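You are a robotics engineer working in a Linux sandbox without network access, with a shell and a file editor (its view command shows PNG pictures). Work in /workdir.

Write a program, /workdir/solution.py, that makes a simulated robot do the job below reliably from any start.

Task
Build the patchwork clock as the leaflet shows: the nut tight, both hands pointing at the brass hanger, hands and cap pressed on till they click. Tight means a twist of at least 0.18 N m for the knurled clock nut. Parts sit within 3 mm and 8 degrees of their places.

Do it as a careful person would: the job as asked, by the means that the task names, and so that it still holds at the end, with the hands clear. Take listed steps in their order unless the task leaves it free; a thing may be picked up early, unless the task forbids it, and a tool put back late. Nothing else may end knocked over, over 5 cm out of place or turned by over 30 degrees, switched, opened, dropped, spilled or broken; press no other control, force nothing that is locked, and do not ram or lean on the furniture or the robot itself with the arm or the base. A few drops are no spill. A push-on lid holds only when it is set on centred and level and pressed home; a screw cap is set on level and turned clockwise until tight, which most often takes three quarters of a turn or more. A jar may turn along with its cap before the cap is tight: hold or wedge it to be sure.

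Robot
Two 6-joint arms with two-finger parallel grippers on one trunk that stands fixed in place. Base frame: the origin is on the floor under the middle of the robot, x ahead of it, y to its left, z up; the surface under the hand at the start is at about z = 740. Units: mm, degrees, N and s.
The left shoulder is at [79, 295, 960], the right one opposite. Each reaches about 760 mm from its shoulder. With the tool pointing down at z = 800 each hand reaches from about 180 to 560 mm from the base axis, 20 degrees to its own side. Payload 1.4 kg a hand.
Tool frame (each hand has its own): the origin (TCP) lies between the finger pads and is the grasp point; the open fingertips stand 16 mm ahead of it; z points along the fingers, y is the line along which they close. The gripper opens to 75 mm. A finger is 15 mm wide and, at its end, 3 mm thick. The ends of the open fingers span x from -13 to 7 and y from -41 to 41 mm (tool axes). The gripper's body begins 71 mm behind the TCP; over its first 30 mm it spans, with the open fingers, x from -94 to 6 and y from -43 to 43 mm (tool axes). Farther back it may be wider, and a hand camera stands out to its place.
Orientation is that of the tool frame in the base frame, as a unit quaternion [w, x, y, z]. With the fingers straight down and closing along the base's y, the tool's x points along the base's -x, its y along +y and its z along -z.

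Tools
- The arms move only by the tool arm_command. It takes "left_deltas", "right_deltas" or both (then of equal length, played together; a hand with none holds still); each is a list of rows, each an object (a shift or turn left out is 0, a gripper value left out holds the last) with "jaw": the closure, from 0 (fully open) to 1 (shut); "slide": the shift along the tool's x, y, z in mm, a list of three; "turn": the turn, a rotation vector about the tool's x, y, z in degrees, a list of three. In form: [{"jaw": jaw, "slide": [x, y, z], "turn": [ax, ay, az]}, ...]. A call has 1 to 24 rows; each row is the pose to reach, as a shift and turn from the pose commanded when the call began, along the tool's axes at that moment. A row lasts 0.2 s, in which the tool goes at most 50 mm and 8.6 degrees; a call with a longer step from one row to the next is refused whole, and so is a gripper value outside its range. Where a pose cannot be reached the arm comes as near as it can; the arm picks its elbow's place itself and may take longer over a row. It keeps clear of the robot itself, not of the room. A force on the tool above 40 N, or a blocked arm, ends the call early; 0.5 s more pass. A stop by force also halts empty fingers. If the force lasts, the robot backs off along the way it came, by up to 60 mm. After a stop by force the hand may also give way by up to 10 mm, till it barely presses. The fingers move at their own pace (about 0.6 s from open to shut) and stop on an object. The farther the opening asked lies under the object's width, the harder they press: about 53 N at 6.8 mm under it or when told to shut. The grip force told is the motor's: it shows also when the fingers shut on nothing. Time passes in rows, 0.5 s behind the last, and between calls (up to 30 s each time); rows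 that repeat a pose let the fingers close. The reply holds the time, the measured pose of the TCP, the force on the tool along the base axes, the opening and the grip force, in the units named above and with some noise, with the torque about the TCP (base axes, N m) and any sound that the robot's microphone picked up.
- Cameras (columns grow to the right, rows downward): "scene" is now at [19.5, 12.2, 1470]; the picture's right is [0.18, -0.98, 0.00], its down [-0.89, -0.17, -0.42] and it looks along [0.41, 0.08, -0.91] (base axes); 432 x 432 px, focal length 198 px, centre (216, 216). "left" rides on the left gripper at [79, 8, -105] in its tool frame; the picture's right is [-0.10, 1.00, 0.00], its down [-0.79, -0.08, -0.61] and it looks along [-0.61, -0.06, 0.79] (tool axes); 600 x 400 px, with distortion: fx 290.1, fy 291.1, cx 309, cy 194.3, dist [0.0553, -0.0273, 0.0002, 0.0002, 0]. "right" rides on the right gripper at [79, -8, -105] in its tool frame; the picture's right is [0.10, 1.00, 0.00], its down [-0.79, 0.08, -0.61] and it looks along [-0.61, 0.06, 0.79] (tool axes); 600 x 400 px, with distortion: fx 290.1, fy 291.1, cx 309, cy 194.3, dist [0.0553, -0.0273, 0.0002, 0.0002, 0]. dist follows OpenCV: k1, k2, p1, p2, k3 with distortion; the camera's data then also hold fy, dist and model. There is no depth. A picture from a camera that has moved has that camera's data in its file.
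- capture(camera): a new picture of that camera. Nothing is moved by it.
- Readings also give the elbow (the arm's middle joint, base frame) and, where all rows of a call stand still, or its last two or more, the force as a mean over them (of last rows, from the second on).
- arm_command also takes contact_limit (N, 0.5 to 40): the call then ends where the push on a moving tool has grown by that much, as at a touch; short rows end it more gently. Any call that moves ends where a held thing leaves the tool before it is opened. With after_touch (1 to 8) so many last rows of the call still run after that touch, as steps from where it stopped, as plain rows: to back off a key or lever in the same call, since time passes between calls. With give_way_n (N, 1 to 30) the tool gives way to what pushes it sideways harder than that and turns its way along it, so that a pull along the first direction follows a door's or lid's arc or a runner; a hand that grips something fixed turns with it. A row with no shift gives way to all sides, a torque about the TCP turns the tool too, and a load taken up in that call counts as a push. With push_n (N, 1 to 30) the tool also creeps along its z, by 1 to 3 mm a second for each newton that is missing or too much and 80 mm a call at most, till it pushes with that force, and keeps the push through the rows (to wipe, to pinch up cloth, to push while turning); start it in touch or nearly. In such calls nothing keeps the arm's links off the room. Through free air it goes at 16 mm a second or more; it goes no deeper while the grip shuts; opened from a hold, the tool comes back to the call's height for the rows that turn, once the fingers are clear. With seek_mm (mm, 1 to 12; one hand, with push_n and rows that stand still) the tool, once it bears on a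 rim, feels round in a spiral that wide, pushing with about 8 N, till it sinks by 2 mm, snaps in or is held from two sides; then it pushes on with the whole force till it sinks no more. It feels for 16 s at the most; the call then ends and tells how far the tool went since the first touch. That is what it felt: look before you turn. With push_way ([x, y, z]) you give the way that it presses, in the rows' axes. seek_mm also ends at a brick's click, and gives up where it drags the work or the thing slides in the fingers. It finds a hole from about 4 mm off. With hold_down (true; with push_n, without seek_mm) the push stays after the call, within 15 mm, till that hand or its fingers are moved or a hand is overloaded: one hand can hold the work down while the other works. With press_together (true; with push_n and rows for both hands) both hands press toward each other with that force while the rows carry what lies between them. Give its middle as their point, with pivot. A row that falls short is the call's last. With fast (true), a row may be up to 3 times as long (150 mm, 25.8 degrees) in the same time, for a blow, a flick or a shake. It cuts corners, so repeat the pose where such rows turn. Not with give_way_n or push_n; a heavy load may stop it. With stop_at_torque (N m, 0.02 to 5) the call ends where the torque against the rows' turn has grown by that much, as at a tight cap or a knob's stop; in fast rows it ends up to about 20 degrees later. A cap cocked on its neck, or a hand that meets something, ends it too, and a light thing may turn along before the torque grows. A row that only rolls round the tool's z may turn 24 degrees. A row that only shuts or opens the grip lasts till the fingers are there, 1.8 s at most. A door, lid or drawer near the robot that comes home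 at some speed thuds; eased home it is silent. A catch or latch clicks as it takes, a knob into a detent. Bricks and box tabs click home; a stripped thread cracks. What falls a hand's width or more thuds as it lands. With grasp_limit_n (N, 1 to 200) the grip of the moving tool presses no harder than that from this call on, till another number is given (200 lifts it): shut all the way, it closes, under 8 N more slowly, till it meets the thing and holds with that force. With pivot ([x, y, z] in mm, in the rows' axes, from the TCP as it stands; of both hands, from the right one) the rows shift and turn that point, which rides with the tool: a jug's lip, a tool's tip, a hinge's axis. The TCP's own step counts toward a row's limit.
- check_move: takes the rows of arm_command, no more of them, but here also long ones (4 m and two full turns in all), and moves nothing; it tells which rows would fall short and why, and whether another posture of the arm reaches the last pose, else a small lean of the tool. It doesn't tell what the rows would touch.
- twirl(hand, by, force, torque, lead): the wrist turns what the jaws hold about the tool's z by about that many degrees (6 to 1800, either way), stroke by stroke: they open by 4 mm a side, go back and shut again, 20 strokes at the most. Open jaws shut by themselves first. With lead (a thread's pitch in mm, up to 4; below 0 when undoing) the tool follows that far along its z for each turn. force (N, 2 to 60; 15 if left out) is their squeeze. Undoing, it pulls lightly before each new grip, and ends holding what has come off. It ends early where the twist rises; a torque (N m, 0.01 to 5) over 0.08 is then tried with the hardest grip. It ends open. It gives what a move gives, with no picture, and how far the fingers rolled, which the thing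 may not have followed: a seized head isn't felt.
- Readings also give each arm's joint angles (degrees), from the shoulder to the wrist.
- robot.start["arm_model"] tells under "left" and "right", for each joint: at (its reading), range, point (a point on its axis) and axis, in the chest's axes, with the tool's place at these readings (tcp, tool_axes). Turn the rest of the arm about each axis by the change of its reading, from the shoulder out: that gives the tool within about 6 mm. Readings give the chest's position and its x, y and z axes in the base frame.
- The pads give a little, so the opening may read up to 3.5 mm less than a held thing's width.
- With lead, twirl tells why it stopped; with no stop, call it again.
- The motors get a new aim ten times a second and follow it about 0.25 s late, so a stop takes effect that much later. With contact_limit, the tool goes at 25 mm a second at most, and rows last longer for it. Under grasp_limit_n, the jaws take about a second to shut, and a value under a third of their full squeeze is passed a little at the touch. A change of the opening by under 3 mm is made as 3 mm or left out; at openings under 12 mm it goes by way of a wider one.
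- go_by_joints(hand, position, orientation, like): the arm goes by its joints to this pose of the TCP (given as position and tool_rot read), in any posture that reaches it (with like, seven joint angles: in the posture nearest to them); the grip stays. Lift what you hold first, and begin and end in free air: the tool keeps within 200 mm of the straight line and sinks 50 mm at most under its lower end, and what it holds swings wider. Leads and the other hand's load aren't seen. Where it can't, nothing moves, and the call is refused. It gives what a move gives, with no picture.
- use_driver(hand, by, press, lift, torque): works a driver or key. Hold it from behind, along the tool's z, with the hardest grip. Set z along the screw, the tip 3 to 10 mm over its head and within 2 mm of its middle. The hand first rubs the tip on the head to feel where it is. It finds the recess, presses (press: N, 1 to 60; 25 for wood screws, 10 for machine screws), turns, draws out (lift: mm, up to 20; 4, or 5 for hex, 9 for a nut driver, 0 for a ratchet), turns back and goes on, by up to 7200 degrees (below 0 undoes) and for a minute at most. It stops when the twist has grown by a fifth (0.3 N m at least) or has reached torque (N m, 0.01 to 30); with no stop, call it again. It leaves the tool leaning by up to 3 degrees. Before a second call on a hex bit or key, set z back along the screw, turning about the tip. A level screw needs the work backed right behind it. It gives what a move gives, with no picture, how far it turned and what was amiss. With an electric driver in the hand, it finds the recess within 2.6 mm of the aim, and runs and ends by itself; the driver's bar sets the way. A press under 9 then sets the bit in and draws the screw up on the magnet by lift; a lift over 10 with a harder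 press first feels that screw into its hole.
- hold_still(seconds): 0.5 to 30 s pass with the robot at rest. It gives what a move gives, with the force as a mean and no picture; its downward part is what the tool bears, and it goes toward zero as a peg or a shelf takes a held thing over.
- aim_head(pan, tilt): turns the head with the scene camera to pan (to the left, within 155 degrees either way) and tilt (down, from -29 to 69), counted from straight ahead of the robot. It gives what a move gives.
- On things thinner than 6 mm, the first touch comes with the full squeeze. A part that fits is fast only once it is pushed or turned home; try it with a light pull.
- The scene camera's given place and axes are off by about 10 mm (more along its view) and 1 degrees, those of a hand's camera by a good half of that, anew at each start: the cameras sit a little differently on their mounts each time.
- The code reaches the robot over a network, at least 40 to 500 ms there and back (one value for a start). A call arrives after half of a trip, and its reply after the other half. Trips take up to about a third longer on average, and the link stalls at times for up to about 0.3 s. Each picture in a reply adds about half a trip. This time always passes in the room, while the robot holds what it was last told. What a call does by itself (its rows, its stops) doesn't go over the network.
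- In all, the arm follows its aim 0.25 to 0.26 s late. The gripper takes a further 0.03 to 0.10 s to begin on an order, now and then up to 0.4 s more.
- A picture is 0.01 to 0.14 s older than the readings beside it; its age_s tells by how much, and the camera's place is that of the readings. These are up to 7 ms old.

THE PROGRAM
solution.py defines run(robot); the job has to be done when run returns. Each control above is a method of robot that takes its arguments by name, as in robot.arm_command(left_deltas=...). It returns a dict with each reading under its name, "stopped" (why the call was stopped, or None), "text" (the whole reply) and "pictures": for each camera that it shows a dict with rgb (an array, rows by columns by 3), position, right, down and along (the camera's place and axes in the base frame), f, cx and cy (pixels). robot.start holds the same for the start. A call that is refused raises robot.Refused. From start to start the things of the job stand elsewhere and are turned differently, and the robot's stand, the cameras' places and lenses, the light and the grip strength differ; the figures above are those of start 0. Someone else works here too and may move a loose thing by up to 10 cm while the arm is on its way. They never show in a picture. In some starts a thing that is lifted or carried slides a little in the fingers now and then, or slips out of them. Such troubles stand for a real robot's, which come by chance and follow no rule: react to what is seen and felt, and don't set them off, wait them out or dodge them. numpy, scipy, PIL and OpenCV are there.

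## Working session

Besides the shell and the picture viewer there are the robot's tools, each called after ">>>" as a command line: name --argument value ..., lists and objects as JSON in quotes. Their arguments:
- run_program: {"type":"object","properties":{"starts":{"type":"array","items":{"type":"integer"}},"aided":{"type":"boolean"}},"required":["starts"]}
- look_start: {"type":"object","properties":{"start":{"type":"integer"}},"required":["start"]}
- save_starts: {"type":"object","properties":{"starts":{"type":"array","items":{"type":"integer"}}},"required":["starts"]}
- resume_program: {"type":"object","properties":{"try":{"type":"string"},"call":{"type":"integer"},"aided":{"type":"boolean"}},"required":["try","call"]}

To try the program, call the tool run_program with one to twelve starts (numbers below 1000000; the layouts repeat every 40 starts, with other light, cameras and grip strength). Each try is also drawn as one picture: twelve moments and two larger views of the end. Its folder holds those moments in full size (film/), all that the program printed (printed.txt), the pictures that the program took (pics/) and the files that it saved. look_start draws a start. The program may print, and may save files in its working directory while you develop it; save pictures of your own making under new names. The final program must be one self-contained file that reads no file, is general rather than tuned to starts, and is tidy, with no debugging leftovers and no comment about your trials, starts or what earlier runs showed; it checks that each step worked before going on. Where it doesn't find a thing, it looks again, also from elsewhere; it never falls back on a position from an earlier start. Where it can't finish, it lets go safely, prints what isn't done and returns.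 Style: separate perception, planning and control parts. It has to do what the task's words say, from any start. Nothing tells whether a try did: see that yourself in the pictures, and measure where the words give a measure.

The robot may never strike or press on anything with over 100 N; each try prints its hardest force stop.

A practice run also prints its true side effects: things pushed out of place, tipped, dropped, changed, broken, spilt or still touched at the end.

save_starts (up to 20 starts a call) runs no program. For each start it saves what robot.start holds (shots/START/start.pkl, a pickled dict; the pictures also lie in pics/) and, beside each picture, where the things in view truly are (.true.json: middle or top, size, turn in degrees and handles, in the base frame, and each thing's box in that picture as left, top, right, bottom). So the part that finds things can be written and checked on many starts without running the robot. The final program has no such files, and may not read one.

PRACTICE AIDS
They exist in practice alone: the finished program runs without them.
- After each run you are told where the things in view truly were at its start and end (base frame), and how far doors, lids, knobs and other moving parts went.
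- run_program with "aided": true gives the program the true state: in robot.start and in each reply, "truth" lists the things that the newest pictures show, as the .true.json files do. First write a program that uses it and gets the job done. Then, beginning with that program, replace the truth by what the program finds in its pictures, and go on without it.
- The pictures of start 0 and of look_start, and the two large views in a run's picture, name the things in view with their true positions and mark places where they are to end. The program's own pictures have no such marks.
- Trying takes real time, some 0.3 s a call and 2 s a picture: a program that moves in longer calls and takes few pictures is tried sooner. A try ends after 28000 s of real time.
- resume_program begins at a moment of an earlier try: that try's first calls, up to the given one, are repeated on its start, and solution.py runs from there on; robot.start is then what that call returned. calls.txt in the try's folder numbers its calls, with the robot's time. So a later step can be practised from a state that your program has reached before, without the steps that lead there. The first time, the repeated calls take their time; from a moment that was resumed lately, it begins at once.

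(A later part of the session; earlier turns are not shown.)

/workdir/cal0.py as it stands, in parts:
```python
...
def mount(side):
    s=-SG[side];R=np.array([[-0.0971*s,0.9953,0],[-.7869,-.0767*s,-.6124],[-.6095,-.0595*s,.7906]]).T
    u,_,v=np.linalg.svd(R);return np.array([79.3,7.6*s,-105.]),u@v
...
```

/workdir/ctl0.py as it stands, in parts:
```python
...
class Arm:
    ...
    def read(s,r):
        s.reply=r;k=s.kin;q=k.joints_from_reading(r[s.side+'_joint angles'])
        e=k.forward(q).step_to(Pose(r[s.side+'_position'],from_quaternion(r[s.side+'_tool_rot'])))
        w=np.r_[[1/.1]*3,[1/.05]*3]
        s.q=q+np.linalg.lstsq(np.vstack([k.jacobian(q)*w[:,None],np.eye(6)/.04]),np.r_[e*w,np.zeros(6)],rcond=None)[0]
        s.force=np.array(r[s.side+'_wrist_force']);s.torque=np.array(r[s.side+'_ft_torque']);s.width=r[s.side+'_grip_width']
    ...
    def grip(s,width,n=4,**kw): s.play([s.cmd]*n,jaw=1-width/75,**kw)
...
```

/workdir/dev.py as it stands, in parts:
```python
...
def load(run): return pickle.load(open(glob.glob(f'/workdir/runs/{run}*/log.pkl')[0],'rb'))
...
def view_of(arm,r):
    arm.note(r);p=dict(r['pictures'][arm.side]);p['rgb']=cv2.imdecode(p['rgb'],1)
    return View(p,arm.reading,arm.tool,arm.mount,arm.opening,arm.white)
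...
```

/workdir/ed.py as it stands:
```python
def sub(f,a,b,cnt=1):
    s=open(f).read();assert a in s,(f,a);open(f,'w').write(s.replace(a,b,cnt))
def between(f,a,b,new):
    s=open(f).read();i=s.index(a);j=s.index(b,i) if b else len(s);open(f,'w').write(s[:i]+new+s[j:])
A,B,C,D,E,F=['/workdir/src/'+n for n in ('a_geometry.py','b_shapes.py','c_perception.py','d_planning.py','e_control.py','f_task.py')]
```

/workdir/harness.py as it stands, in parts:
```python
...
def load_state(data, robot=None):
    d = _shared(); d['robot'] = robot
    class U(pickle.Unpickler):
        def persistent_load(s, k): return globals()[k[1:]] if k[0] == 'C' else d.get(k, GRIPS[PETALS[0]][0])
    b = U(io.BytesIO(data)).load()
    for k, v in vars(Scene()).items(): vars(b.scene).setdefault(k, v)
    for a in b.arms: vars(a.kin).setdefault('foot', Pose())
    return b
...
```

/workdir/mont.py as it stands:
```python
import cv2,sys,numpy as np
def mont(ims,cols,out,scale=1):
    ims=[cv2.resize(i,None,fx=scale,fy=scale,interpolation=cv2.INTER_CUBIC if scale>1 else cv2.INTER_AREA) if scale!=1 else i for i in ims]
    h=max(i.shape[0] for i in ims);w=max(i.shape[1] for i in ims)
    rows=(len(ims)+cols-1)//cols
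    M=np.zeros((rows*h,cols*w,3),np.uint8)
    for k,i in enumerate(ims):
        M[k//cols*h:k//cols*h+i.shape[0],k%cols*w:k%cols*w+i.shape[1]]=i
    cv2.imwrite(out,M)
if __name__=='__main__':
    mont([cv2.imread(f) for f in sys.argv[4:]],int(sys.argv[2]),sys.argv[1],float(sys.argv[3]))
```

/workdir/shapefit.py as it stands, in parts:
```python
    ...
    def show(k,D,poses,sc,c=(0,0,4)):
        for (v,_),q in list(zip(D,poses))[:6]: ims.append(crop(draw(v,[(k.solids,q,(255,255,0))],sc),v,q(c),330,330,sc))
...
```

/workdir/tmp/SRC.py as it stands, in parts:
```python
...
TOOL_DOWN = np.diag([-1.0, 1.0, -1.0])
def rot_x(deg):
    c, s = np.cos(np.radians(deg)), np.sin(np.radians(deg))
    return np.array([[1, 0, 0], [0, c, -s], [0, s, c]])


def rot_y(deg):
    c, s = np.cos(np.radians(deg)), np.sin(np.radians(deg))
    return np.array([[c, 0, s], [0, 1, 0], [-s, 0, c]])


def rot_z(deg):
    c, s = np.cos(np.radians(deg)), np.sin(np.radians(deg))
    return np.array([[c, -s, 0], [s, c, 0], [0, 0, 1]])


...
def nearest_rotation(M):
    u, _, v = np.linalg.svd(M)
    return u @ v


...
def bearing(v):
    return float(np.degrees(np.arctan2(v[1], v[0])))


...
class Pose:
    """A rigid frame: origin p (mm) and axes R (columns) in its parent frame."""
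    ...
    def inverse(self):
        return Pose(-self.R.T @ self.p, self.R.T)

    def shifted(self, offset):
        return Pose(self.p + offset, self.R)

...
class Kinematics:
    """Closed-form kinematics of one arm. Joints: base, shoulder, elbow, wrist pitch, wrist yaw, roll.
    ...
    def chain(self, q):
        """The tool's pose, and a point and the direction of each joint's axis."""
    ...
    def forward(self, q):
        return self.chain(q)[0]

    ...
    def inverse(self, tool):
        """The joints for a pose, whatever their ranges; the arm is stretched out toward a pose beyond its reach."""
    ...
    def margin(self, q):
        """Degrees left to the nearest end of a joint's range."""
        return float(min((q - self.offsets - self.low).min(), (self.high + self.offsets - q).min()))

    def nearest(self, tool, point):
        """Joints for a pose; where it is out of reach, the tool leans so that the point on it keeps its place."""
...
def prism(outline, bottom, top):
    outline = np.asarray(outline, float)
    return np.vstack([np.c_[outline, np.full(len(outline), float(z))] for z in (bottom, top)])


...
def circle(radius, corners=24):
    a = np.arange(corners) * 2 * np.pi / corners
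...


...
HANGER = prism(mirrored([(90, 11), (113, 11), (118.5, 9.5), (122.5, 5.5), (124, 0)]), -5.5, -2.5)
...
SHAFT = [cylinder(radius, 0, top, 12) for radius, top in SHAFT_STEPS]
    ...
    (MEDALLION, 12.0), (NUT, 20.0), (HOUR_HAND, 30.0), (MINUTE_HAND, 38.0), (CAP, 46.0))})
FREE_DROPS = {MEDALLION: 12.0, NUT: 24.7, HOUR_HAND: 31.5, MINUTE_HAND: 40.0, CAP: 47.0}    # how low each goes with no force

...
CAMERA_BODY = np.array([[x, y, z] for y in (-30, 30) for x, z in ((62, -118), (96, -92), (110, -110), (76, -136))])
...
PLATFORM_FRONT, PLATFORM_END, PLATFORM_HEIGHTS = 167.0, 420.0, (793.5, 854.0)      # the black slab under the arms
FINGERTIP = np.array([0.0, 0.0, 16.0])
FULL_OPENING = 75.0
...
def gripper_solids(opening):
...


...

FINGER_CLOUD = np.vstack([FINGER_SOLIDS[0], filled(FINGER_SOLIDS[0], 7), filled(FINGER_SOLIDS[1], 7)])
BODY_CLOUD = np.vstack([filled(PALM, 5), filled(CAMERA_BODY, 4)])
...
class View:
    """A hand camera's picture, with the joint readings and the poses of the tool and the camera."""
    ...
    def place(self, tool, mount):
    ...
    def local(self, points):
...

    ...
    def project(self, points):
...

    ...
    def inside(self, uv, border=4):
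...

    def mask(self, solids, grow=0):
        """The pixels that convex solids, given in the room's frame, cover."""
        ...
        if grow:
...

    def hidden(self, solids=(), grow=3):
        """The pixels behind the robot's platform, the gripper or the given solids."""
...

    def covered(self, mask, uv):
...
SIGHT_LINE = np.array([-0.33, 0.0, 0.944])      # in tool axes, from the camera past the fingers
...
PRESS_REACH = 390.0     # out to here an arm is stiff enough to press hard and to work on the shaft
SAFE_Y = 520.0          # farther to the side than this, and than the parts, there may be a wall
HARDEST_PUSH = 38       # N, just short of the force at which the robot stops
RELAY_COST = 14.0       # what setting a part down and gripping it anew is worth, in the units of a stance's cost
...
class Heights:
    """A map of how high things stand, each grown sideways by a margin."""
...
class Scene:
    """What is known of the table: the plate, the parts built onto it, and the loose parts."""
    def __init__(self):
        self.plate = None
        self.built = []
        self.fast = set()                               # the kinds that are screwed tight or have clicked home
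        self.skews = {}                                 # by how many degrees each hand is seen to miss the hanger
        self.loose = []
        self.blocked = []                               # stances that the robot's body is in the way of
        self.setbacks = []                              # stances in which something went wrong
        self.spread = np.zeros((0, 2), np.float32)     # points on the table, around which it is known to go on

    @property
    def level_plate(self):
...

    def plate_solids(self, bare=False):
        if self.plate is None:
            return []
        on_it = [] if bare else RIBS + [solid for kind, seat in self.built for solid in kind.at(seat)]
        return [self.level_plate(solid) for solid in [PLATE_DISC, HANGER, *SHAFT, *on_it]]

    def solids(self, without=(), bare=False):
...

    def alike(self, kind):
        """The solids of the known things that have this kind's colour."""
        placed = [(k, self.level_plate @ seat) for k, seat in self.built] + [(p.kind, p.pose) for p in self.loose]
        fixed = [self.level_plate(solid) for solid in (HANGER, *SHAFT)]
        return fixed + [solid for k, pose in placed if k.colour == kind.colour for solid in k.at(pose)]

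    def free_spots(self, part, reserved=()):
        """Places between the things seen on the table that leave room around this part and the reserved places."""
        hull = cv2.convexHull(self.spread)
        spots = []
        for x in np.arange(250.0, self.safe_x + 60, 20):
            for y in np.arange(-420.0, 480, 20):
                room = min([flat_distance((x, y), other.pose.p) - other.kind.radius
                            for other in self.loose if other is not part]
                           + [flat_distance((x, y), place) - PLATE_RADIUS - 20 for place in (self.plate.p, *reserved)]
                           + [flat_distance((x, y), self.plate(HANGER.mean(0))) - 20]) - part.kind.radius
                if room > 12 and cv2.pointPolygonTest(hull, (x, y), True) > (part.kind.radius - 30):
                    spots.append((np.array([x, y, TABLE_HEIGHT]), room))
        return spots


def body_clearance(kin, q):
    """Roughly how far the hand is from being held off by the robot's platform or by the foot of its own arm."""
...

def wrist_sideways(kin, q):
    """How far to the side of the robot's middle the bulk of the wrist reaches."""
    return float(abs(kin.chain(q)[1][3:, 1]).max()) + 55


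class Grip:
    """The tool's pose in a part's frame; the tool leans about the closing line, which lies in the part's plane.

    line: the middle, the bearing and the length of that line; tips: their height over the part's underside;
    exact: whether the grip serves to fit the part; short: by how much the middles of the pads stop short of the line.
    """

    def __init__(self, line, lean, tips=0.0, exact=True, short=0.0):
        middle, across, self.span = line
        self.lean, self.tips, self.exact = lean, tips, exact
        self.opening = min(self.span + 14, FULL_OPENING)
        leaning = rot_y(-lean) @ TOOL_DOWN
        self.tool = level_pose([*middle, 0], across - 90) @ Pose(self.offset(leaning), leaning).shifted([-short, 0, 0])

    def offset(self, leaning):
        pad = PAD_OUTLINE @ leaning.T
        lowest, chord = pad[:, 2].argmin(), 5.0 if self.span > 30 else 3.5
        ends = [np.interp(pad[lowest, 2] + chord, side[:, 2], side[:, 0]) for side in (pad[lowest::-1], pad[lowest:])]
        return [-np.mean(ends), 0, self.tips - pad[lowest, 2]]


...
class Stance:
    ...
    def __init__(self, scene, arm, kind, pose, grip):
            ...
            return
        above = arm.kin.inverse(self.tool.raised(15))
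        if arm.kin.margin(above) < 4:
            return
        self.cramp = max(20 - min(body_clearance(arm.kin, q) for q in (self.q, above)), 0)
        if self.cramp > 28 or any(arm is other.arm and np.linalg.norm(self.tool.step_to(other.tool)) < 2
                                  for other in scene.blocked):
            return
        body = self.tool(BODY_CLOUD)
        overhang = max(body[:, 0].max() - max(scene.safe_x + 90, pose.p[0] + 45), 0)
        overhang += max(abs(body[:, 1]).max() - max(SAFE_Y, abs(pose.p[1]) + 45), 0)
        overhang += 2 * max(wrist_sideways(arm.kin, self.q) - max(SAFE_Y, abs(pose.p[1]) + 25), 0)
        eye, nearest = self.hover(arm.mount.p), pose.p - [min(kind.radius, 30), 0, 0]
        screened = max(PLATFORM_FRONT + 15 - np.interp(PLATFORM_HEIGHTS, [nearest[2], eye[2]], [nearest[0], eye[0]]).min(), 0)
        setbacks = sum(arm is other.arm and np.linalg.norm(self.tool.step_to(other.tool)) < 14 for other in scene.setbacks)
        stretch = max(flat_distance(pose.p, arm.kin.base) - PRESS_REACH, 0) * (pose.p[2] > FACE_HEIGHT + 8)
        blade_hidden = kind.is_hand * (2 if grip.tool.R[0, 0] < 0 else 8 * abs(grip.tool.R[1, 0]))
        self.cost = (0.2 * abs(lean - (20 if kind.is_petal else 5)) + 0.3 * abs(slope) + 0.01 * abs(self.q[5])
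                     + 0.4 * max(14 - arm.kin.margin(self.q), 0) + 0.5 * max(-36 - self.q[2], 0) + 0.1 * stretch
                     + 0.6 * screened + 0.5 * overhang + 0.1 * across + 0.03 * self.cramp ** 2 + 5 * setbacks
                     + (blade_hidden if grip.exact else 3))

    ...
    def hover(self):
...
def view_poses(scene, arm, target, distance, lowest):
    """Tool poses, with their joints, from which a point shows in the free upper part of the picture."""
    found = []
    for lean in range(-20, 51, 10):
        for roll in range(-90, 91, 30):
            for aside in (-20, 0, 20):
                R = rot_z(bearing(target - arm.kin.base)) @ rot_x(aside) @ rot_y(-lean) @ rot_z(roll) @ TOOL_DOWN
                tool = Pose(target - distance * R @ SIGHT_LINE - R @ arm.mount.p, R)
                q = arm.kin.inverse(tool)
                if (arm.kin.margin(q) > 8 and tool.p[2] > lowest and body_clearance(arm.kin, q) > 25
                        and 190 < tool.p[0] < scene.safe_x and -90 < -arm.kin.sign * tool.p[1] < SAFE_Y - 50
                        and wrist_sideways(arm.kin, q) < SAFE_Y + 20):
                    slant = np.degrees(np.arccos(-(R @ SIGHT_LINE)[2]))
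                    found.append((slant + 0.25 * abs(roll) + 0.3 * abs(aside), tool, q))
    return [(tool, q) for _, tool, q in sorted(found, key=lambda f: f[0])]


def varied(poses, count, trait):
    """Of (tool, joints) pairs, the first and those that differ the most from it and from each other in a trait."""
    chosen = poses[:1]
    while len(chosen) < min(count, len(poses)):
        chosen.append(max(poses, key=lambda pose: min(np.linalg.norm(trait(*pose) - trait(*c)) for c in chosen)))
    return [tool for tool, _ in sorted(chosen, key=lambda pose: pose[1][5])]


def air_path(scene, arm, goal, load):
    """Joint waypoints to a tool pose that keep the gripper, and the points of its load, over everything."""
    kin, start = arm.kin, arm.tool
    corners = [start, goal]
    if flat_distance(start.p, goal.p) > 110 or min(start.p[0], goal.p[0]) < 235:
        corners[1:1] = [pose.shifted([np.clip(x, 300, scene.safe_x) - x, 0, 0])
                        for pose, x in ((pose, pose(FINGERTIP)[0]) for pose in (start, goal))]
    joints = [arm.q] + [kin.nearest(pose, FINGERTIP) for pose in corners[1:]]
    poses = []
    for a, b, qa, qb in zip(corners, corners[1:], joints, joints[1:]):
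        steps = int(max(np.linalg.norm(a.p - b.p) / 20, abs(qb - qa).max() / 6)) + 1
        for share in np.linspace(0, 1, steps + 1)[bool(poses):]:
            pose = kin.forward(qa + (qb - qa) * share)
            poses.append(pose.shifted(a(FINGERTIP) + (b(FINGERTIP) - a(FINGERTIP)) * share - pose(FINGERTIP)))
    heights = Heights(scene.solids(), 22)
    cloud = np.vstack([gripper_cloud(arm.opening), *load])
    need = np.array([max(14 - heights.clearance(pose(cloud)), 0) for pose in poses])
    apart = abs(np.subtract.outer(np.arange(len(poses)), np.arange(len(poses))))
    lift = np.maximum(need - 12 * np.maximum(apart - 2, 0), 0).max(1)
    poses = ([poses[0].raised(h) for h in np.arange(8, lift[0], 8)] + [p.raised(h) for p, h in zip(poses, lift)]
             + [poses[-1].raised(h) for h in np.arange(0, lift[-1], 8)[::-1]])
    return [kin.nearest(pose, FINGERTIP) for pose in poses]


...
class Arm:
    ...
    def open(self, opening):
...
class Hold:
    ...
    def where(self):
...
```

```bash
cd /workdir && cp -r src src_038b && cat > tmp/e1.py <<'EOF'
from ed import *
# ---- shapes
sub(B,'''FINGER_CLOUD = np.vstack(''','''HAND_CORNERS = np.vstack([CAMERA_BODY, *gripper_solids(FULL_OPENING)])
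FINGER_CLOUD = np.vstack(''')
sub(B,'''FREE_DROPS = {''','''TAPE = [prism([(-12, y), (12, y), (12, y + 40), (-12, y + 40)], 0, 0.5) for y in range(-800, 800, 40)]
FREE_DROPS = {''')
# ---- planning
sub(D,'''SAFE_Y = 520.0          # farther to the side than this, and than the parts, there may be a wall
''','''SAFE_Y = 395.0          # farther to the side than this, and than the parts, there may be a wall or a rail
''')
sub(D,'''        self.spread = np.zeros((0, 2), np.float32)     # points on the table, around which it is known to go on
''','''        self.spread = np.zeros((0, 3))                  # where things have been seen: there is table around them
        self.tape = None                                # the pose of the yellow tape along the table's front edge
''')
sub(D,'''    def plate_solids(self, bare=False):''','''    def safe_y(self, kin):
        """How far to its own side an arm is sure to have room."""
        return float(np.max(70 - kin.sign * self.spread[:, 1], initial=SAFE_Y))

    def plate_solids(self, bare=False):''')
sub(D,'''    def alike(self, kind):
''','''    def decoys(self, kind):
        """The solids on the table against which this kind's outline does not show."""
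        return [self.tape(solid) for solid in TAPE] if self.tape and kind.colour == "yellow" else []

    def alike(self, kind):
''')
sub(D,'''        fixed = [self.level_plate(solid) for solid in (HANGER, *SHAFT)]
''','''        fixed = [self.level_plate(solid) for solid in (HANGER, *SHAFT)] + self.decoys(kind)
''')
sub(D,'''        hull = cv2.convexHull(self.spread)
''','''        front = self.tape(self.tape.inverse()(self.spread) * [0, 1, 0] + [36, 0, 0]) if self.tape else self.spread
        hull = cv2.convexHull(np.vstack([self.spread, front])[:, :2].astype(np.float32))
''')
between(D,'def wrist_sideways(kin, q):','class Grip:','''def sideways(kin, q):
    """How far to the arm's own side its hand or the bulk of its wrist reaches."""
    tool, joints, _ = kin.chain(q)
    return float(max((-kin.sign * tool(HAND_CORNERS)[:, 1]).max(), (-kin.sign * joints[3:, 1]).max() + 55))


def overhang(scene, kin, q, place):
    """How far a hand that works at a place sticks out to where something may stand; to the side it counts more."""
    ahead = kin.forward(q)(HAND_CORNERS)[:, 0].max() - max(scene.safe_x + 90, place[0] + 45)
    return max(ahead, 0) + 3 * max(sideways(kin, q) - max(scene.safe_y(kin), abs(place[1]) + 45), 0)


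def screening(eye, point):
    """By how much the line from an eye to a point comes too near to the robot's platform."""
    return max(PLATFORM_FRONT + 15 - np.interp(PLATFORM_HEIGHTS, [point[2], eye[2]], [point[0], eye[0]]).min(), 0)


''')
between(D,'        body = self.tool(BODY_CLOUD)\n        overhang','        setbacks = sum(','''        screened = screening(self.hover(arm.mount.p), pose.p - [min(kind.radius, 30), 0, 0])
''')
sub(D,'''                     + 0.6 * screened + 0.5 * overhang + 0.1 * across + 0.03 * self.cramp ** 2 + 5 * setbacks
                     + (blade_hidden if grip.exact else 3))''','''                     + 0.6 * screened + 0.5 * overhang(scene, arm.kin, self.q, pose.p) + 0.1 * across
                     + 0.03 * self.cramp ** 2 + 5 * setbacks + (blade_hidden if grip.exact else 3))''')
between(D,'    found = []\n    for lean in range(-20, 51, 10):','def varied(','''    kin, found = arm.kin, []
    for lean, roll, aside in itertools.product(range(-20, 51, 10), range(-90, 91, 30), range(-40, 41, 20)):
        R = rot_z(bearing(target - kin.base)) @ rot_x(aside) @ rot_y(-lean) @ rot_z(roll) @ TOOL_DOWN
        tool = Pose(target - distance * R @ SIGHT_LINE - R @ arm.mount.p, R)
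        q = kin.inverse(tool)
        if (kin.margin(q) > 8 and tool.p[2] > lowest and 190 < tool.p[0] < scene.safe_x and kin.sign * tool.p[1] < 90
                and body_clearance(kin, q) > 25 and sideways(kin, q) < scene.safe_y(kin)):
            slant = np.degrees(np.arccos(-(R @ SIGHT_LINE)[2]))
            screened = screening(tool(arm.mount.p), target - [30, 0, 0])
            found.append((slant + 0.25 * abs(roll) + 0.3 * abs(aside) + screened, tool, q))
    return [(tool, q) for _, tool, q in sorted(found, key=lambda f: f[0])]


''')
sub(D,'''    """Joint waypoints to a tool pose that keep the gripper, and the points of its load, over everything."""''',
'''    """Joint waypoints to a tool pose that keep the gripper and the points of its load over everything, and inboard."""''')
sub(D,'''    heights = Heights(scene.solids(), 22)
    cloud =''','''    limit = max(scene.safe_y(kin), sideways(kin, joints[0]), sideways(kin, joints[-1]))
    poses = [pose.shifted([0, kin.sign * max(sideways(kin, kin.nearest(pose, FINGERTIP)) - limit, 0), 0]) for pose in poses]
    heights = Heights(scene.solids(), 22)
    cloud =''')
EOF
PYTHONPATH=. python tmp/e1.py && cat > tcov.py <<'EOF'
"""geometric coverage of the first sweep over the known layouts"""
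from dev import *
layouts={}
for f in sorted(glob.glob('tmp/stock_*.pkl')):
    st,caps,(pp,py),parts,T=pickle.load(open(f,'rb'));layouts[int(f.split('start')[1][:-4])]=parts
b=load_state(st);r=caps[0][1];b.scene=Scene()
targets=eval(sys.argv[1]) if len(sys.argv)>1 else [(x, 420) for x in (220, 350, 490, 660)] + [(x, 120) for x in (660, 490, 350, 220)]
views=[]
for arm in b.arms:
    arm.kin=Kinematics(arm.side);rr=[r for n,r in caps if arm.side in r['pictures']][0];v0=view_of(arm,rr)
    for x,y in targets:
        P=view_poses(b.scene,arm,np.array([x,-arm.kin.sign*y,740.]),max(340,x-200),860)
        if not P: print(arm.side,x,y,'NONE');continue
        t,q=P[0];v=View(v0.picture,q,t,arm.mount,75,arm.white);views.append(v)
        print(arm.side,x,y,len(P),'tcp',t.p.round(),'cam',v.camera.p.round(),'along',v.camera.R[:,2],'q',q.round(),'side %.0f'%sideways(arm.kin,q))
H=[v.hidden() for v in views]
def cover(p):
    out=[]
    for v,h in zip(views,H):
        u=v.project(p+np.c_[circle(25,6),np.zeros(6)])
        d=np.linalg.norm(p-v.camera.p)
        if v.inside(u).all() and not v.covered(h,u).any() and d<620: out.append(round(d))
    return sorted(out)
rows=[(len(c),c[:3],n,k,q[:2].round()) for n,parts in layouts.items() for k,q in parts for c in [cover(np.array([*q[:2],745]))]]
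for r in sorted(rows,key=lambda r:(r[0],-sum(r[1])))[:12]: print(r)
print(len(layouts),'layouts; y range',min(q[1] for p in layouts.values() for k,q in p),max(q[1] for p in layouts.values() for k,q in p))
print('     ',*['%5d'%y for y in range(700,-701,-100)])
for x in range(750,199,-50): print(x,' ',*['%d/%3d'%(len(c),c[0] if c else 0) for y in range(700,-701,-100) for c in [cover(np.array([x,y,745.]))]])
EOF
python tcov.py
```

```text
left 220 420 14 tcp [208. 317. 926.] cam [ 148.  239. 1019.] along [ 0.47  0.59 -0.66] q [ -6. -12.  40.  70.  21. -42.] side 381
left 350 420 28 tcp [313. 323. 926.] cam [ 235.  263. 1019.] along [ 0.6   0.45 -0.66] q [ -5.   7.  22.  62.  22. -26.] side 376
left 490 420 26 tcp [438. 345. 932.] cam [ 357.  332. 1040.] along [ 0.63  0.09 -0.77] q [ -4.  32. -10.  67.  22.  13.] side 389
left 660 420 14 tcp [415. 295. 925.] cam [288. 264. 961.] along [ 0.95  0.22 -0.23] q [-14.   2.  34.  22.  30.  -8.] side 338
left 660 120 48 tcp [417.  99. 965.] cam [ 297.  122. 1022.] along [ 0.91 -0.18 -0.38] q [-39.  19.   0.  48.  27. -11.] side 157
left 490 120 85 tcp [421. 141. 940.] cam [ 337.  184. 1037.] along [ 0.66 -0.33 -0.68] q [-24.  29. -12.  64.  -0.  -1.] side 218
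left 350 120 78 tcp [316. 132. 950.] cam [ 255.  179. 1061.] along [ 0.49 -0.36 -0.8 ] q [-33.  18.   1.  71.  -1.  -1.] side 216
left 220 120 31 tcp [216. 114. 953.] cam [ 184.  161. 1076.] along [ 0.27 -0.37 -0.89] q [-49.  13.   9.  78.  -1.  -1.] side 201
right 220 420 15 tcp [ 230. -344.  948.] cam [ 177. -316. 1061.] along [ 0.44 -0.25 -0.86] q [ -1.   0.  27.  76. -16.   7.] side 395
right 350 420 32 tcp [ 341. -344.  948.] cam [ 282. -330. 1061.] along [ 0.49 -0.14 -0.86] q [  2.  21.   3.  76. -18.  -4.] side 393
right 490 420 28 tcp [ 435. -339.  939.] cam [ 357. -332. 1040.] along [ 0.63 -0.08 -0.77] q [  5.  31. -11.  68. -22. -12.] side 382
right 660 420 15 tcp [ 410. -288.  929.] cam [ 288. -264.  961.] along [ 0.95 -0.21 -0.22] q [ 15.   2.  33.  24. -31.  10.] side 331
right 660 120 53 tcp [ 435. -176.  989.] cam [ 326. -220. 1040.] along [ 0.87  0.32 -0.38] q [18. 10.  5. 46. -1.  2.] side 256
right 490 120 88 tcp [ 418. -138.  948.] cam [ 337. -184. 1037.] along [ 0.66  0.33 -0.67] q [ 24.  29. -13.  66.   0.   1.] side 215
right 350 120 75 tcp [ 313. -129.  958.] cam [ 255. -179. 1061.] along [ 0.49  0.37 -0.79] q [33. 18. -0. 73.  1.  2.] side 213
right 220 120 27 tcp [ 213. -111.  961.] cam [ 184. -161. 1076.] along [ 0.27  0.38 -0.88] q [50. 13.  7. 80.  1.  1.] side 198
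(0, [], 1, 'pink petal', array([ 431., -509.]))
(0, [], 1, 'minute hand', array([ 293., -511.]))
(0, [], 11, 'red petal', array([207., 408.]))
(0, [], 4, 'green petal', array([292., 355.]))
(0, [], 7, 'red petal', array([209., 326.]))
(0, [], 13, 'yellow petal', array([241., 537.]))
(0, [], 16, 'red petal', array([202., 181.]))
(1, [523], 0, 'green petal', array([414., 596.]))
(1, [508], 13, 'red petal', array([398., 586.]))
(1, [492], 14, 'medallion', array([404., 557.]))
(1, [482], 12, 'red petal', array([397., 548.]))
(1, [470], 10, 'pink petal', array([212., 166.]))
20 layouts; y range -557.4 596.09
        700   600   500   400   300   200   100     0  -100  -200  -300  -400  -500  -600  -700
750   1/614 1/611 1/562 3/496 3/519 2/514 4/532 6/538 3/530 2/514 5/492 3/496 1/562 2/560 1/614
700   1/583 2/526 1/522 2/457 5/453 2/469 5/473 4/501 3/491 2/469 5/453 3/457 1/522 2/526 1/583
650   2/556 3/495 2/483 3/421 5/417 3/426 5/436 5/465 4/436 4/426 6/417 3/421 1/483 2/495 3/556
600   2/531 3/467 2/447 3/388 4/381 3/385 5/402 6/429 3/402 5/385 6/381 3/388 1/447 2/467 2/531
550   1/510 1/443 3/391 3/359 4/341 5/345 4/371 5/395 4/371 5/345 6/341 3/359 1/391 2/443 2/510
500   0/  0 2/424 3/369 2/335 3/305 7/309 5/345 5/365 4/345 6/309 3/385 2/335 2/369 1/469 1/533
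450   2/559 1/544 2/421 2/317 3/311 5/336 4/324 5/339 4/324 4/336 3/311 3/317 0/  0 1/448 1/515
400   1/542 2/465 2/398 1/348 3/300 5/326 3/357 5/351 2/357 4/348 2/300 2/344 1/377 1/432 2/500
350   1/529 2/449 2/380 1/327 2/299 3/303 3/339 4/345 2/339 3/331 1/324 2/330 1/365 1/421 1/527
300   1/520 1/439 2/368 2/313 2/319 2/353 3/329 4/366 3/329 4/342 2/318 2/324 0/  0 1/442 1/512
250   1/516 1/435 1/392 1/334 1/298 2/339 2/343 4/363 2/343 3/339 2/325 1/335 1/373 1/431 1/503
200   1/539 1/456 1/382 0/  0 0/  0 0/  0 2/337 3/367 2/337 2/337 1/317 1/328 0/  0 1/425 1/498
```

```bash
cd /workdir && cat > topt.py <<'EOF'
"""choose look-out poses that cover the table"""
from dev import *
st,caps,(pp,py),parts,T=pickle.load(open('tmp/stock_038_start0.pkl','rb'));b=load_state(st)
arm=b.arms[0];arm.kin=kin=Kinematics('left');v0=view_of(arm,[r for n,r in caps if 'left' in r['pictures']][0])
mount=Pose([79,8,-105],nearest_rotation(np.column_stack([[-.1,1,0],[-.79,-.08,-.61],[-.61,-.06,.79]])))
v0.opening=75;v0.place(Pose([400,0,1000],TOOL_DOWN),mount);fing=v0.mask([v0.tool(s) for s in gripper_solids(75)],16)
X,Y=np.meshgrid(np.arange(200,751,25.),np.arange(-650,651,25.),indexing='ij');G=np.c_[X.ravel(),Y.ravel(),np.full(X.size,745.)]
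ring=np.c_[circle(25,6),np.zeros(6)];GR=G[:,None]+ring
reach=np.hypot(G[:,0]-60,abs(G[:,1])-300)
W=(reach<740)*np.where(abs(G[:,1])>610,.3,1)*np.where(G[:,0]>700,.4,1)
def quality(tool):
    v0.tool,v0.camera=tool,tool@mount;u=v0.project(GR);e=v0.camera.p
    ok=(v0.inside(u,14)&~v0.covered(fing,u)&(v0.local(GR)[...,2]>50)).all(1)
    for h in PLATFORM_HEIGHTS:
        s=GR+(e-GR)*((h-745)/(e[2]-745));ok&=((s[...,0]>PLATFORM_FRONT+3)|(abs(s[...,1])>PLATFORM_END+5)).all(1)
    d=np.linalg.norm(G-e,axis=1);c=(e[2]-745)/d
    q=(ok*np.clip((620-d)/250,0,1)*np.clip((c-.35)/.5,0,1)).reshape(X.shape)
    return (q+q[:,::-1]).ravel()
rng=np.random.default_rng(0);C=[]
while len(C)<9000:
    p=np.round(rng.uniform([200,0,890],[440,345,1010])/5)*5;yaw,lean,aside=np.round(rng.uniform([-120,-30,-40],[120,40,40])/5)*5
    tool=Pose(p,rot_x(aside)@rot_y(-lean)@rot_z(yaw)@TOOL_DOWN);q=kin.inverse(tool)
    q=q.round();tool=kin.forward(q)
    if kin.margin(q)>12 and body_clearance(kin,q)>30 and sideways(kin,q)<385 and tool(HAND_CORNERS)[:,0].max()<500 and abs(q[5])<95 and tool(HAND_CORNERS)[:,2].min()>870: C.append((q,quality(tool)))
Q=np.array([c[1] for c in C],np.float32);W=W.astype(np.float32)
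def score(tot): return -(np.exp(-2.2*tot)@W)
for N in (9,10):
    best=None
    for trial in range(3):
        S=list(rng.integers(len(C),size=N))
        for it in range(4):
            for i in range(N):
                rest=Q[[s for j,s in enumerate(S) if j!=i]].sum(0);S[i]=int(score(rest+Q).argmax())
        sc=score(Q[S].sum(0))
        if best is None or sc>best[0]: best=(sc,S[:])
    sc,S=best;print(N,sc)
    for s in S: t=kin.forward(C[s][0]);print(C[s][0].astype(int).tolist(),t.p.round(),(t@mount).p.round(),(t@mount).R[:,2])
    tot=Q[S].sum(0).reshape(X.shape)
    for i in range(len(X)-1,-1,-2): print('%d'%X[i,0],*['%3.1f'%t for t in tot[i,::-1][:27:2]])
EOF
time python topt.py
```

```text
9 -85.93888
[-17, 12, 21, 52, 37, 90] [414. 333. 962.] [ 408.  334. 1093.] [ 0.04 -0.02 -1.  ]
[-15, 19, 16, 66, 33, 37] [349. 339. 935.] [ 310.  337. 1060.] [ 0.3   0.01 -0.95]
[-6, 19, -5, 71, -5, -77] [421. 205. 979.] [ 377.  143. 1087.] [ 0.34  0.48 -0.81]
[-4, 12, 8, 55, 30, -65] [432. 323. 963.] [ 369.  215. 1006.] [ 0.48  0.82 -0.32]
[-9, 24, 0, 66, -35, -93] [412. 111. 978.] [ 405.  107. 1109.] [ 0.05  0.04 -1.  ]
[-4, 9, 11, 46, 11, -10] [430. 298. 964.] [ 314.  281. 1023.] [ 0.89  0.14 -0.44]
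[-5, -5, 19, 73, 10, 11] [280. 318. 988.] [ 198.  329. 1089.] [ 0.64 -0.09 -0.77]
[-6, 6, 32, 66, 13, -4] [241. 316. 903.] [ 185.  300. 1021.] [ 0.44  0.12 -0.89]
[-15, 12, 7, 60, -2, 49] [399. 237. 959.] [ 353.  320. 1050.] [ 0.35 -0.64 -0.69]
750 0.0 0.0 0.1 0.2 0.2 0.7 0.7 0.4 0.5 0.5 0.8 0.7 0.4 0.7
700 0.0 0.2 0.3 0.3 0.4 1.0 1.1 1.2 1.3 1.2 0.9 1.4 1.4 1.1
650 0.2 0.4 0.5 0.9 1.0 1.5 1.6 1.8 1.7 1.5 1.0 2.1 1.5 1.5
600 0.2 0.6 0.9 1.3 2.5 2.3 1.5 1.7 1.5 2.2 1.3 1.8 2.0 2.0
550 0.3 0.9 1.3 1.7 2.4 2.9 1.8 2.0 3.0 2.8 1.7 1.9 1.4 2.3
500 0.2 0.4 1.2 2.8 2.1 1.6 1.3 2.4 2.4 2.0 1.9 0.8 1.6 2.6
450 0.5 0.5 1.5 2.9 1.0 1.0 2.7 3.6 2.7 3.0 2.0 1.8 2.5 1.9
400 0.4 1.0 0.9 3.2 2.8 2.9 3.7 3.8 2.0 3.0 2.0 1.1 2.0 2.4
350 0.4 0.7 1.8 1.7 2.9 1.9 2.0 2.9 1.9 1.0 1.8 1.5 2.5 2.5
300 0.1 0.7 1.8 1.7 1.9 2.6 2.8 1.9 2.0 1.0 1.9 2.4 2.1 2.7
250 0.1 0.5 1.4 1.7 2.3 3.5 2.7 1.9 1.0 2.0 2.9 2.6 1.8 2.5
200 0.0 0.4 0.5 0.6 1.8 1.8 2.0 2.0 2.0 1.0 2.8 0.9 1.5 2.2
10 -71.961044
[-4, 12, 8, 55, 30, -65] [432. 323. 963.] [ 369.  215. 1006.] [ 0.48  0.82 -0.32]
[-17, 12, 21, 52, 37, 90] [414. 333. 962.] [ 408.  334. 1093.] [ 0.04 -0.02 -1.  ]
[-4, 12, 8, 55, 30, -65] [432. 323. 963.] [ 369.  215. 1006.] [ 0.48  0.82 -0.32]
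[-29, -3, 25, 65, 35, 88] [ 354.  287. 1008.] [ 352.  292. 1139.] [ 0.01 -0.05 -1.  ]
[-4, 12, 8, 55, 30, -65] [432. 323. 963.] [ 369.  215. 1006.] [ 0.48  0.82 -0.32]
[-59, 27, 2, 66, 44, 63] [363.  75. 970.] [ 334.   80. 1099.] [ 0.21 -0.05 -0.98]
[-15, 19, 16, 66, 33, 37] [349. 339. 935.] [ 310.  337. 1060.] [ 0.3   0.01 -0.95]
[-41, 18, 12, 56, 44, 81] [419. 182. 984.] [ 396.  179. 1113.] [ 0.17  0.02 -0.99]
[-38, 18, -8, 75, 16, 20] [ 358.  143. 1001.] [ 295.  196. 1103.] [ 0.48 -0.41 -0.77]
[-39, 23, -8, 68, 6, 81] [407.  97. 970.] [ 433.  161. 1082.] [-0.21 -0.49 -0.84]
750 0.0 0.0 0.2 0.3 0.5 0.9 1.1 0.8 0.5 0.4 0.5 0.4 0.6 0.7
700 0.0 0.2 0.4 0.6 0.9 1.4 1.6 1.0 1.4 1.4 0.8 1.0 1.2 1.2
650 0.2 0.4 0.7 1.0 1.3 1.9 2.2 2.0 2.2 1.7 2.0 2.1 2.0 0.9
600 0.2 0.6 1.0 1.4 2.6 2.6 2.1 2.3 2.0 1.3 1.5 2.1 2.0 3.4
550 0.3 0.9 1.3 1.8 2.6 3.8 1.4 1.5 2.2 2.1 2.0 2.2 1.6 2.7
500 0.3 0.6 1.6 3.1 3.0 2.4 1.6 1.9 1.7 2.6 2.7 2.0 2.1 3.1
450 0.4 0.7 1.9 3.5 2.3 2.5 3.7 2.9 2.8 2.8 2.9 3.8 2.8 2.0
400 0.4 0.8 1.2 3.7 3.4 3.6 3.7 3.7 2.8 1.0 3.0 2.9 2.9 4.0
350 0.4 0.8 2.0 2.0 3.4 2.6 2.4 1.7 1.8 1.8 2.5 2.6 3.7 3.9
300 0.4 0.7 2.5 1.9 3.3 1.7 1.4 1.7 1.8 3.1 1.4 1.6 2.4 1.7
250 0.4 0.0 1.2 1.4 1.6 3.3 1.8 2.6 0.9 1.9 1.6 2.9 1.6 1.7
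200 0.0 0.7 1.0 1.2 1.4 1.6 1.6 1.7 1.8 1.7 0.8 0.8 1.5 1.6
real	0m31.240s
user	0m38.053s
sys	0m3.975s
```

```bash
cd /workdir && python - <<'EOF'
s=open('topt.py').read()
i=s.index('for N in (9,10):')
s=s[:i]+'''
F=np.array([np.r_[(t@mount).p/45,(t@mount).R[:,2]/.3,(t@mount).R[:,1]/.5] for c in C for t in [kin.forward(c[0])]])
for N in (10,):
    best=None
    for trial in range(12):
        S=list(rng.integers(len(C),size=N))
        for it in range(4):
            for i in range(N):
                o=[s for j,s in enumerate(S) if j!=i];near=np.min([np.linalg.norm(F-F[s],axis=1) for s in o],axis=0)
                S[i]=int((score(Q[o].sum(0)+Q)-99*(near<2)).argmax())
        sc=score(Q[S].sum(0))
        if best is None or sc>best[0]: best=(sc,S[:])
    sc,S=best;print(N,sc)
    home=kin.inverse(Pose([300,330,1060],rot_y(-30)@TOOL_DOWN));print('home',home,kin.margin(home))
    P=[C[s][0] for s in S];Dm=np.array([[abs(a-b).max() for b in [home]+P] for a in [home]+P])
    order=min(itertools.permutations(range(1,N+1)),key=lambda p:Dm[0,p[0]]+sum(Dm[a,b] for a,b in zip(p,p[1:]))+Dm[p[-1],0])
    S=[S[i-1] for i in order]
    for s in S: t=kin.forward(C[s][0]);print(C[s][0].astype(int).tolist(),t.p.round(),(t@mount).p.round(),(t@mount).R[:,2],'%.0f'%sideways(kin,C[s][0]))
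    tot=Q[S].sum(0).reshape(X.shape)
    for i in range(len(X)-1,-1,-1): print('%d'%X[i,0],*['%3.1f'%t for t in tot[i,::-1][:27]])
'''
open('topt.py','w').write(s)
EOF
time python topt.py
```

```text
10 -74.118515
home [  8.53 -20.47  15.68  66.16  -4.11   7.48] 21.844339049193053
[-15, 21, -9, 74, 1, 50] [412. 243. 980.] [ 377.  319. 1082.] [ 0.27 -0.58 -0.77] 356
[-52, 36, -10, 62, 44, 74] [431.  63. 962.] [ 404.   67. 1091.] [ 0.2  -0.04 -0.98] 109
[-40, 13, 14, 68, 45, 72] [ 382.  222. 1005.] [ 362.  210. 1135.] [ 0.14  0.08 -0.99] 253
[-19, 28, 2, 70, 39, 50] [412. 317. 955.] [ 383.  311. 1083.] [ 0.22  0.04 -0.97] 340
[-5, -5, 19, 73, 10, 11] [280. 318. 988.] [ 198.  329. 1089.] [ 0.64 -0.09 -0.77] 377
[-6, 6, 32, 66, 13, -4] [241. 316. 903.] [ 185.  300. 1021.] [ 0.44  0.12 -0.89] 370
[-4, 12, 8, 55, 30, -65] [432. 323. 963.] [ 369.  215. 1006.] [ 0.48  0.82 -0.32] 385
[-4, 4, 5, 73, 25, -64] [ 365.  313. 1008.] [ 306.  211. 1067.] [ 0.45  0.78 -0.44] 383
[-20, 23, 1, 66, -32, -93] [368.  54. 972.] [ 358.   45. 1103.] [ 0.08  0.08 -0.99] 228
[-4, 9, 11, 46, 11, -10] [430. 298. 964.] [ 314.  281. 1023.] [ 0.89  0.14 -0.44] 358
750 0.0 0.0 0.0 0.1 0.2 0.2 0.3 0.3 0.4 0.6 0.6 0.7 0.8 0.7 1.0 0.6 0.5 0.5 0.5 0.6 0.6 0.5 0.9 0.9 1.0 1.0 0.8
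725 0.0 0.0 0.1 0.2 0.2 0.3 0.4 0.5 0.5 0.8 0.9 0.9 0.6 0.9 1.3 0.8 0.6 0.6 0.8 0.8 0.7 0.7 1.1 1.1 1.4 1.5 1.6
700 0.0 0.1 0.1 0.3 0.4 0.4 0.5 0.6 0.7 1.0 1.1 1.2 1.0 1.6 1.3 1.3 0.8 0.9 0.9 1.2 0.8 1.4 1.4 1.7 1.7 2.1 1.9
675 0.1 0.1 0.1 0.4 0.5 0.6 0.8 0.8 1.1 1.2 1.3 1.2 1.3 2.0 1.6 1.6 1.3 1.3 1.5 1.5 1.6 1.7 2.0 2.0 2.0 2.2 2.3
650 0.1 0.1 0.2 0.2 0.7 0.8 1.0 1.2 1.3 1.5 1.6 1.5 1.6 1.9 2.0 2.0 1.6 1.6 1.5 1.6 1.9 1.9 2.4 2.1 2.0 2.6 2.7
625 0.1 0.2 0.3 0.4 0.8 1.0 1.2 1.4 1.6 1.8 2.3 1.8 1.9 1.6 2.4 2.4 1.9 1.9 2.1 2.2 2.1 1.6 1.7 1.8 1.8 1.0 1.2
600 0.2 0.3 0.4 0.5 1.1 1.2 1.4 1.6 1.9 2.1 1.9 2.1 1.6 1.9 2.8 2.3 2.2 2.2 1.9 1.9 1.8 1.9 1.9 2.0 1.1 1.2 1.9
575 0.2 0.4 0.5 0.7 1.3 1.4 1.7 1.9 2.1 2.0 2.2 1.7 1.8 2.2 2.6 2.6 1.9 2.6 2.2 2.0 2.0 2.1 2.2 2.2 1.3 1.4 2.2
550 0.3 0.5 0.6 0.8 1.0 1.8 1.9 2.2 2.4 2.3 2.5 1.9 2.4 2.5 1.9 2.1 2.9 2.9 2.0 2.2 2.3 2.3 3.0 3.0 1.5 1.5 0.7
525 0.2 0.6 0.8 1.0 1.2 2.1 2.4 2.4 3.2 3.5 2.0 2.2 2.7 2.0 2.1 3.3 4.1 3.1 2.7 3.3 3.3 3.3 3.2 2.6 2.6 1.6 0.7
500 0.3 0.4 0.6 0.7 0.9 1.8 2.1 1.9 2.7 2.9 2.3 2.4 2.3 2.3 2.3 4.1 3.4 2.4 1.9 1.9 2.7 2.7 2.7 2.7 2.7 1.8 2.8
475 0.4 0.5 0.7 0.8 1.0 1.2 2.3 2.6 2.8 2.3 2.4 2.5 2.4 2.4 3.2 4.3 4.3 2.8 2.0 2.0 2.7 2.7 2.6 2.8 2.8 2.8 2.8
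450 0.6 0.6 0.7 0.9 1.1 1.3 2.4 3.2 2.2 2.4 2.5 1.8 2.5 3.2 3.3 3.4 4.4 2.8 2.9 1.9 2.7 2.7 1.7 2.6 3.6 2.5 2.0
425 0.7 0.9 0.8 1.0 1.2 1.4 3.1 3.4 3.0 2.5 2.5 3.3 3.4 4.1 3.4 2.5 3.6 2.9 2.9 1.9 2.8 3.7 2.8 2.0 3.1 3.0 2.0
400 0.5 1.0 1.2 1.1 1.3 1.5 3.2 2.9 3.1 2.5 2.6 3.5 3.1 3.3 3.4 2.6 2.8 2.9 2.9 2.9 2.8 1.9 2.0 2.1 2.1 3.5 4.5
375 0.5 0.7 0.9 1.6 1.4 2.0 2.4 3.0 3.3 2.6 2.7 2.6 2.4 2.5 2.6 1.8 1.8 2.9 2.9 3.9 2.9 1.0 2.5 2.6 2.6 2.6 2.6
350 0.6 0.7 0.9 1.1 1.4 1.4 1.9 3.1 2.5 2.6 2.7 2.7 2.0 2.6 2.7 1.8 1.8 2.9 2.9 3.8 1.7 2.6 2.6 2.5 2.7 2.7 2.6
325 0.3 0.8 1.0 1.2 1.8 1.6 1.1 1.5 2.6 2.7 2.7 3.8 2.0 2.0 1.7 1.8 1.9 1.9 2.9 2.9 1.8 1.7 1.5 1.5 2.5 2.4 2.7
300 0.3 0.8 1.0 1.2 1.8 1.7 1.9 0.5 1.6 1.7 2.7 3.8 3.0 3.0 1.0 1.8 1.9 1.9 2.9 2.9 1.8 2.6 2.3 2.3 2.1 3.0 2.0
275 0.3 0.8 1.0 1.5 1.4 1.7 1.3 1.5 1.6 1.7 1.7 2.8 2.8 3.0 2.0 1.0 1.0 1.9 2.9 3.8 2.8 2.6 1.5 2.3 2.1 2.5 2.8
250 0.3 0.6 0.8 1.2 1.4 1.2 1.3 1.5 2.5 2.6 2.7 2.7 2.8 2.0 1.0 2.0 1.0 2.0 2.9 3.8 2.8 2.6 1.5 1.3 1.7 2.7 2.7
225 0.1 0.2 0.9 1.2 1.0 1.2 1.3 1.4 2.4 2.5 2.6 2.7 2.7 2.0 2.0 2.0 2.0 1.9 2.0 3.7 2.7 1.6 1.6 1.7 2.6 2.6 2.6
200 0.1 0.2 0.2 0.5 0.2 0.3 0.4 0.4 1.5 2.4 2.5 2.6 2.6 1.9 1.9 1.0 1.0 1.0 1.0 1.8 2.7 1.6 1.6 1.6 1.6 2.5 2.5
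real	0m45.960s
user	1m0.823s
sys	0m6.771s
```

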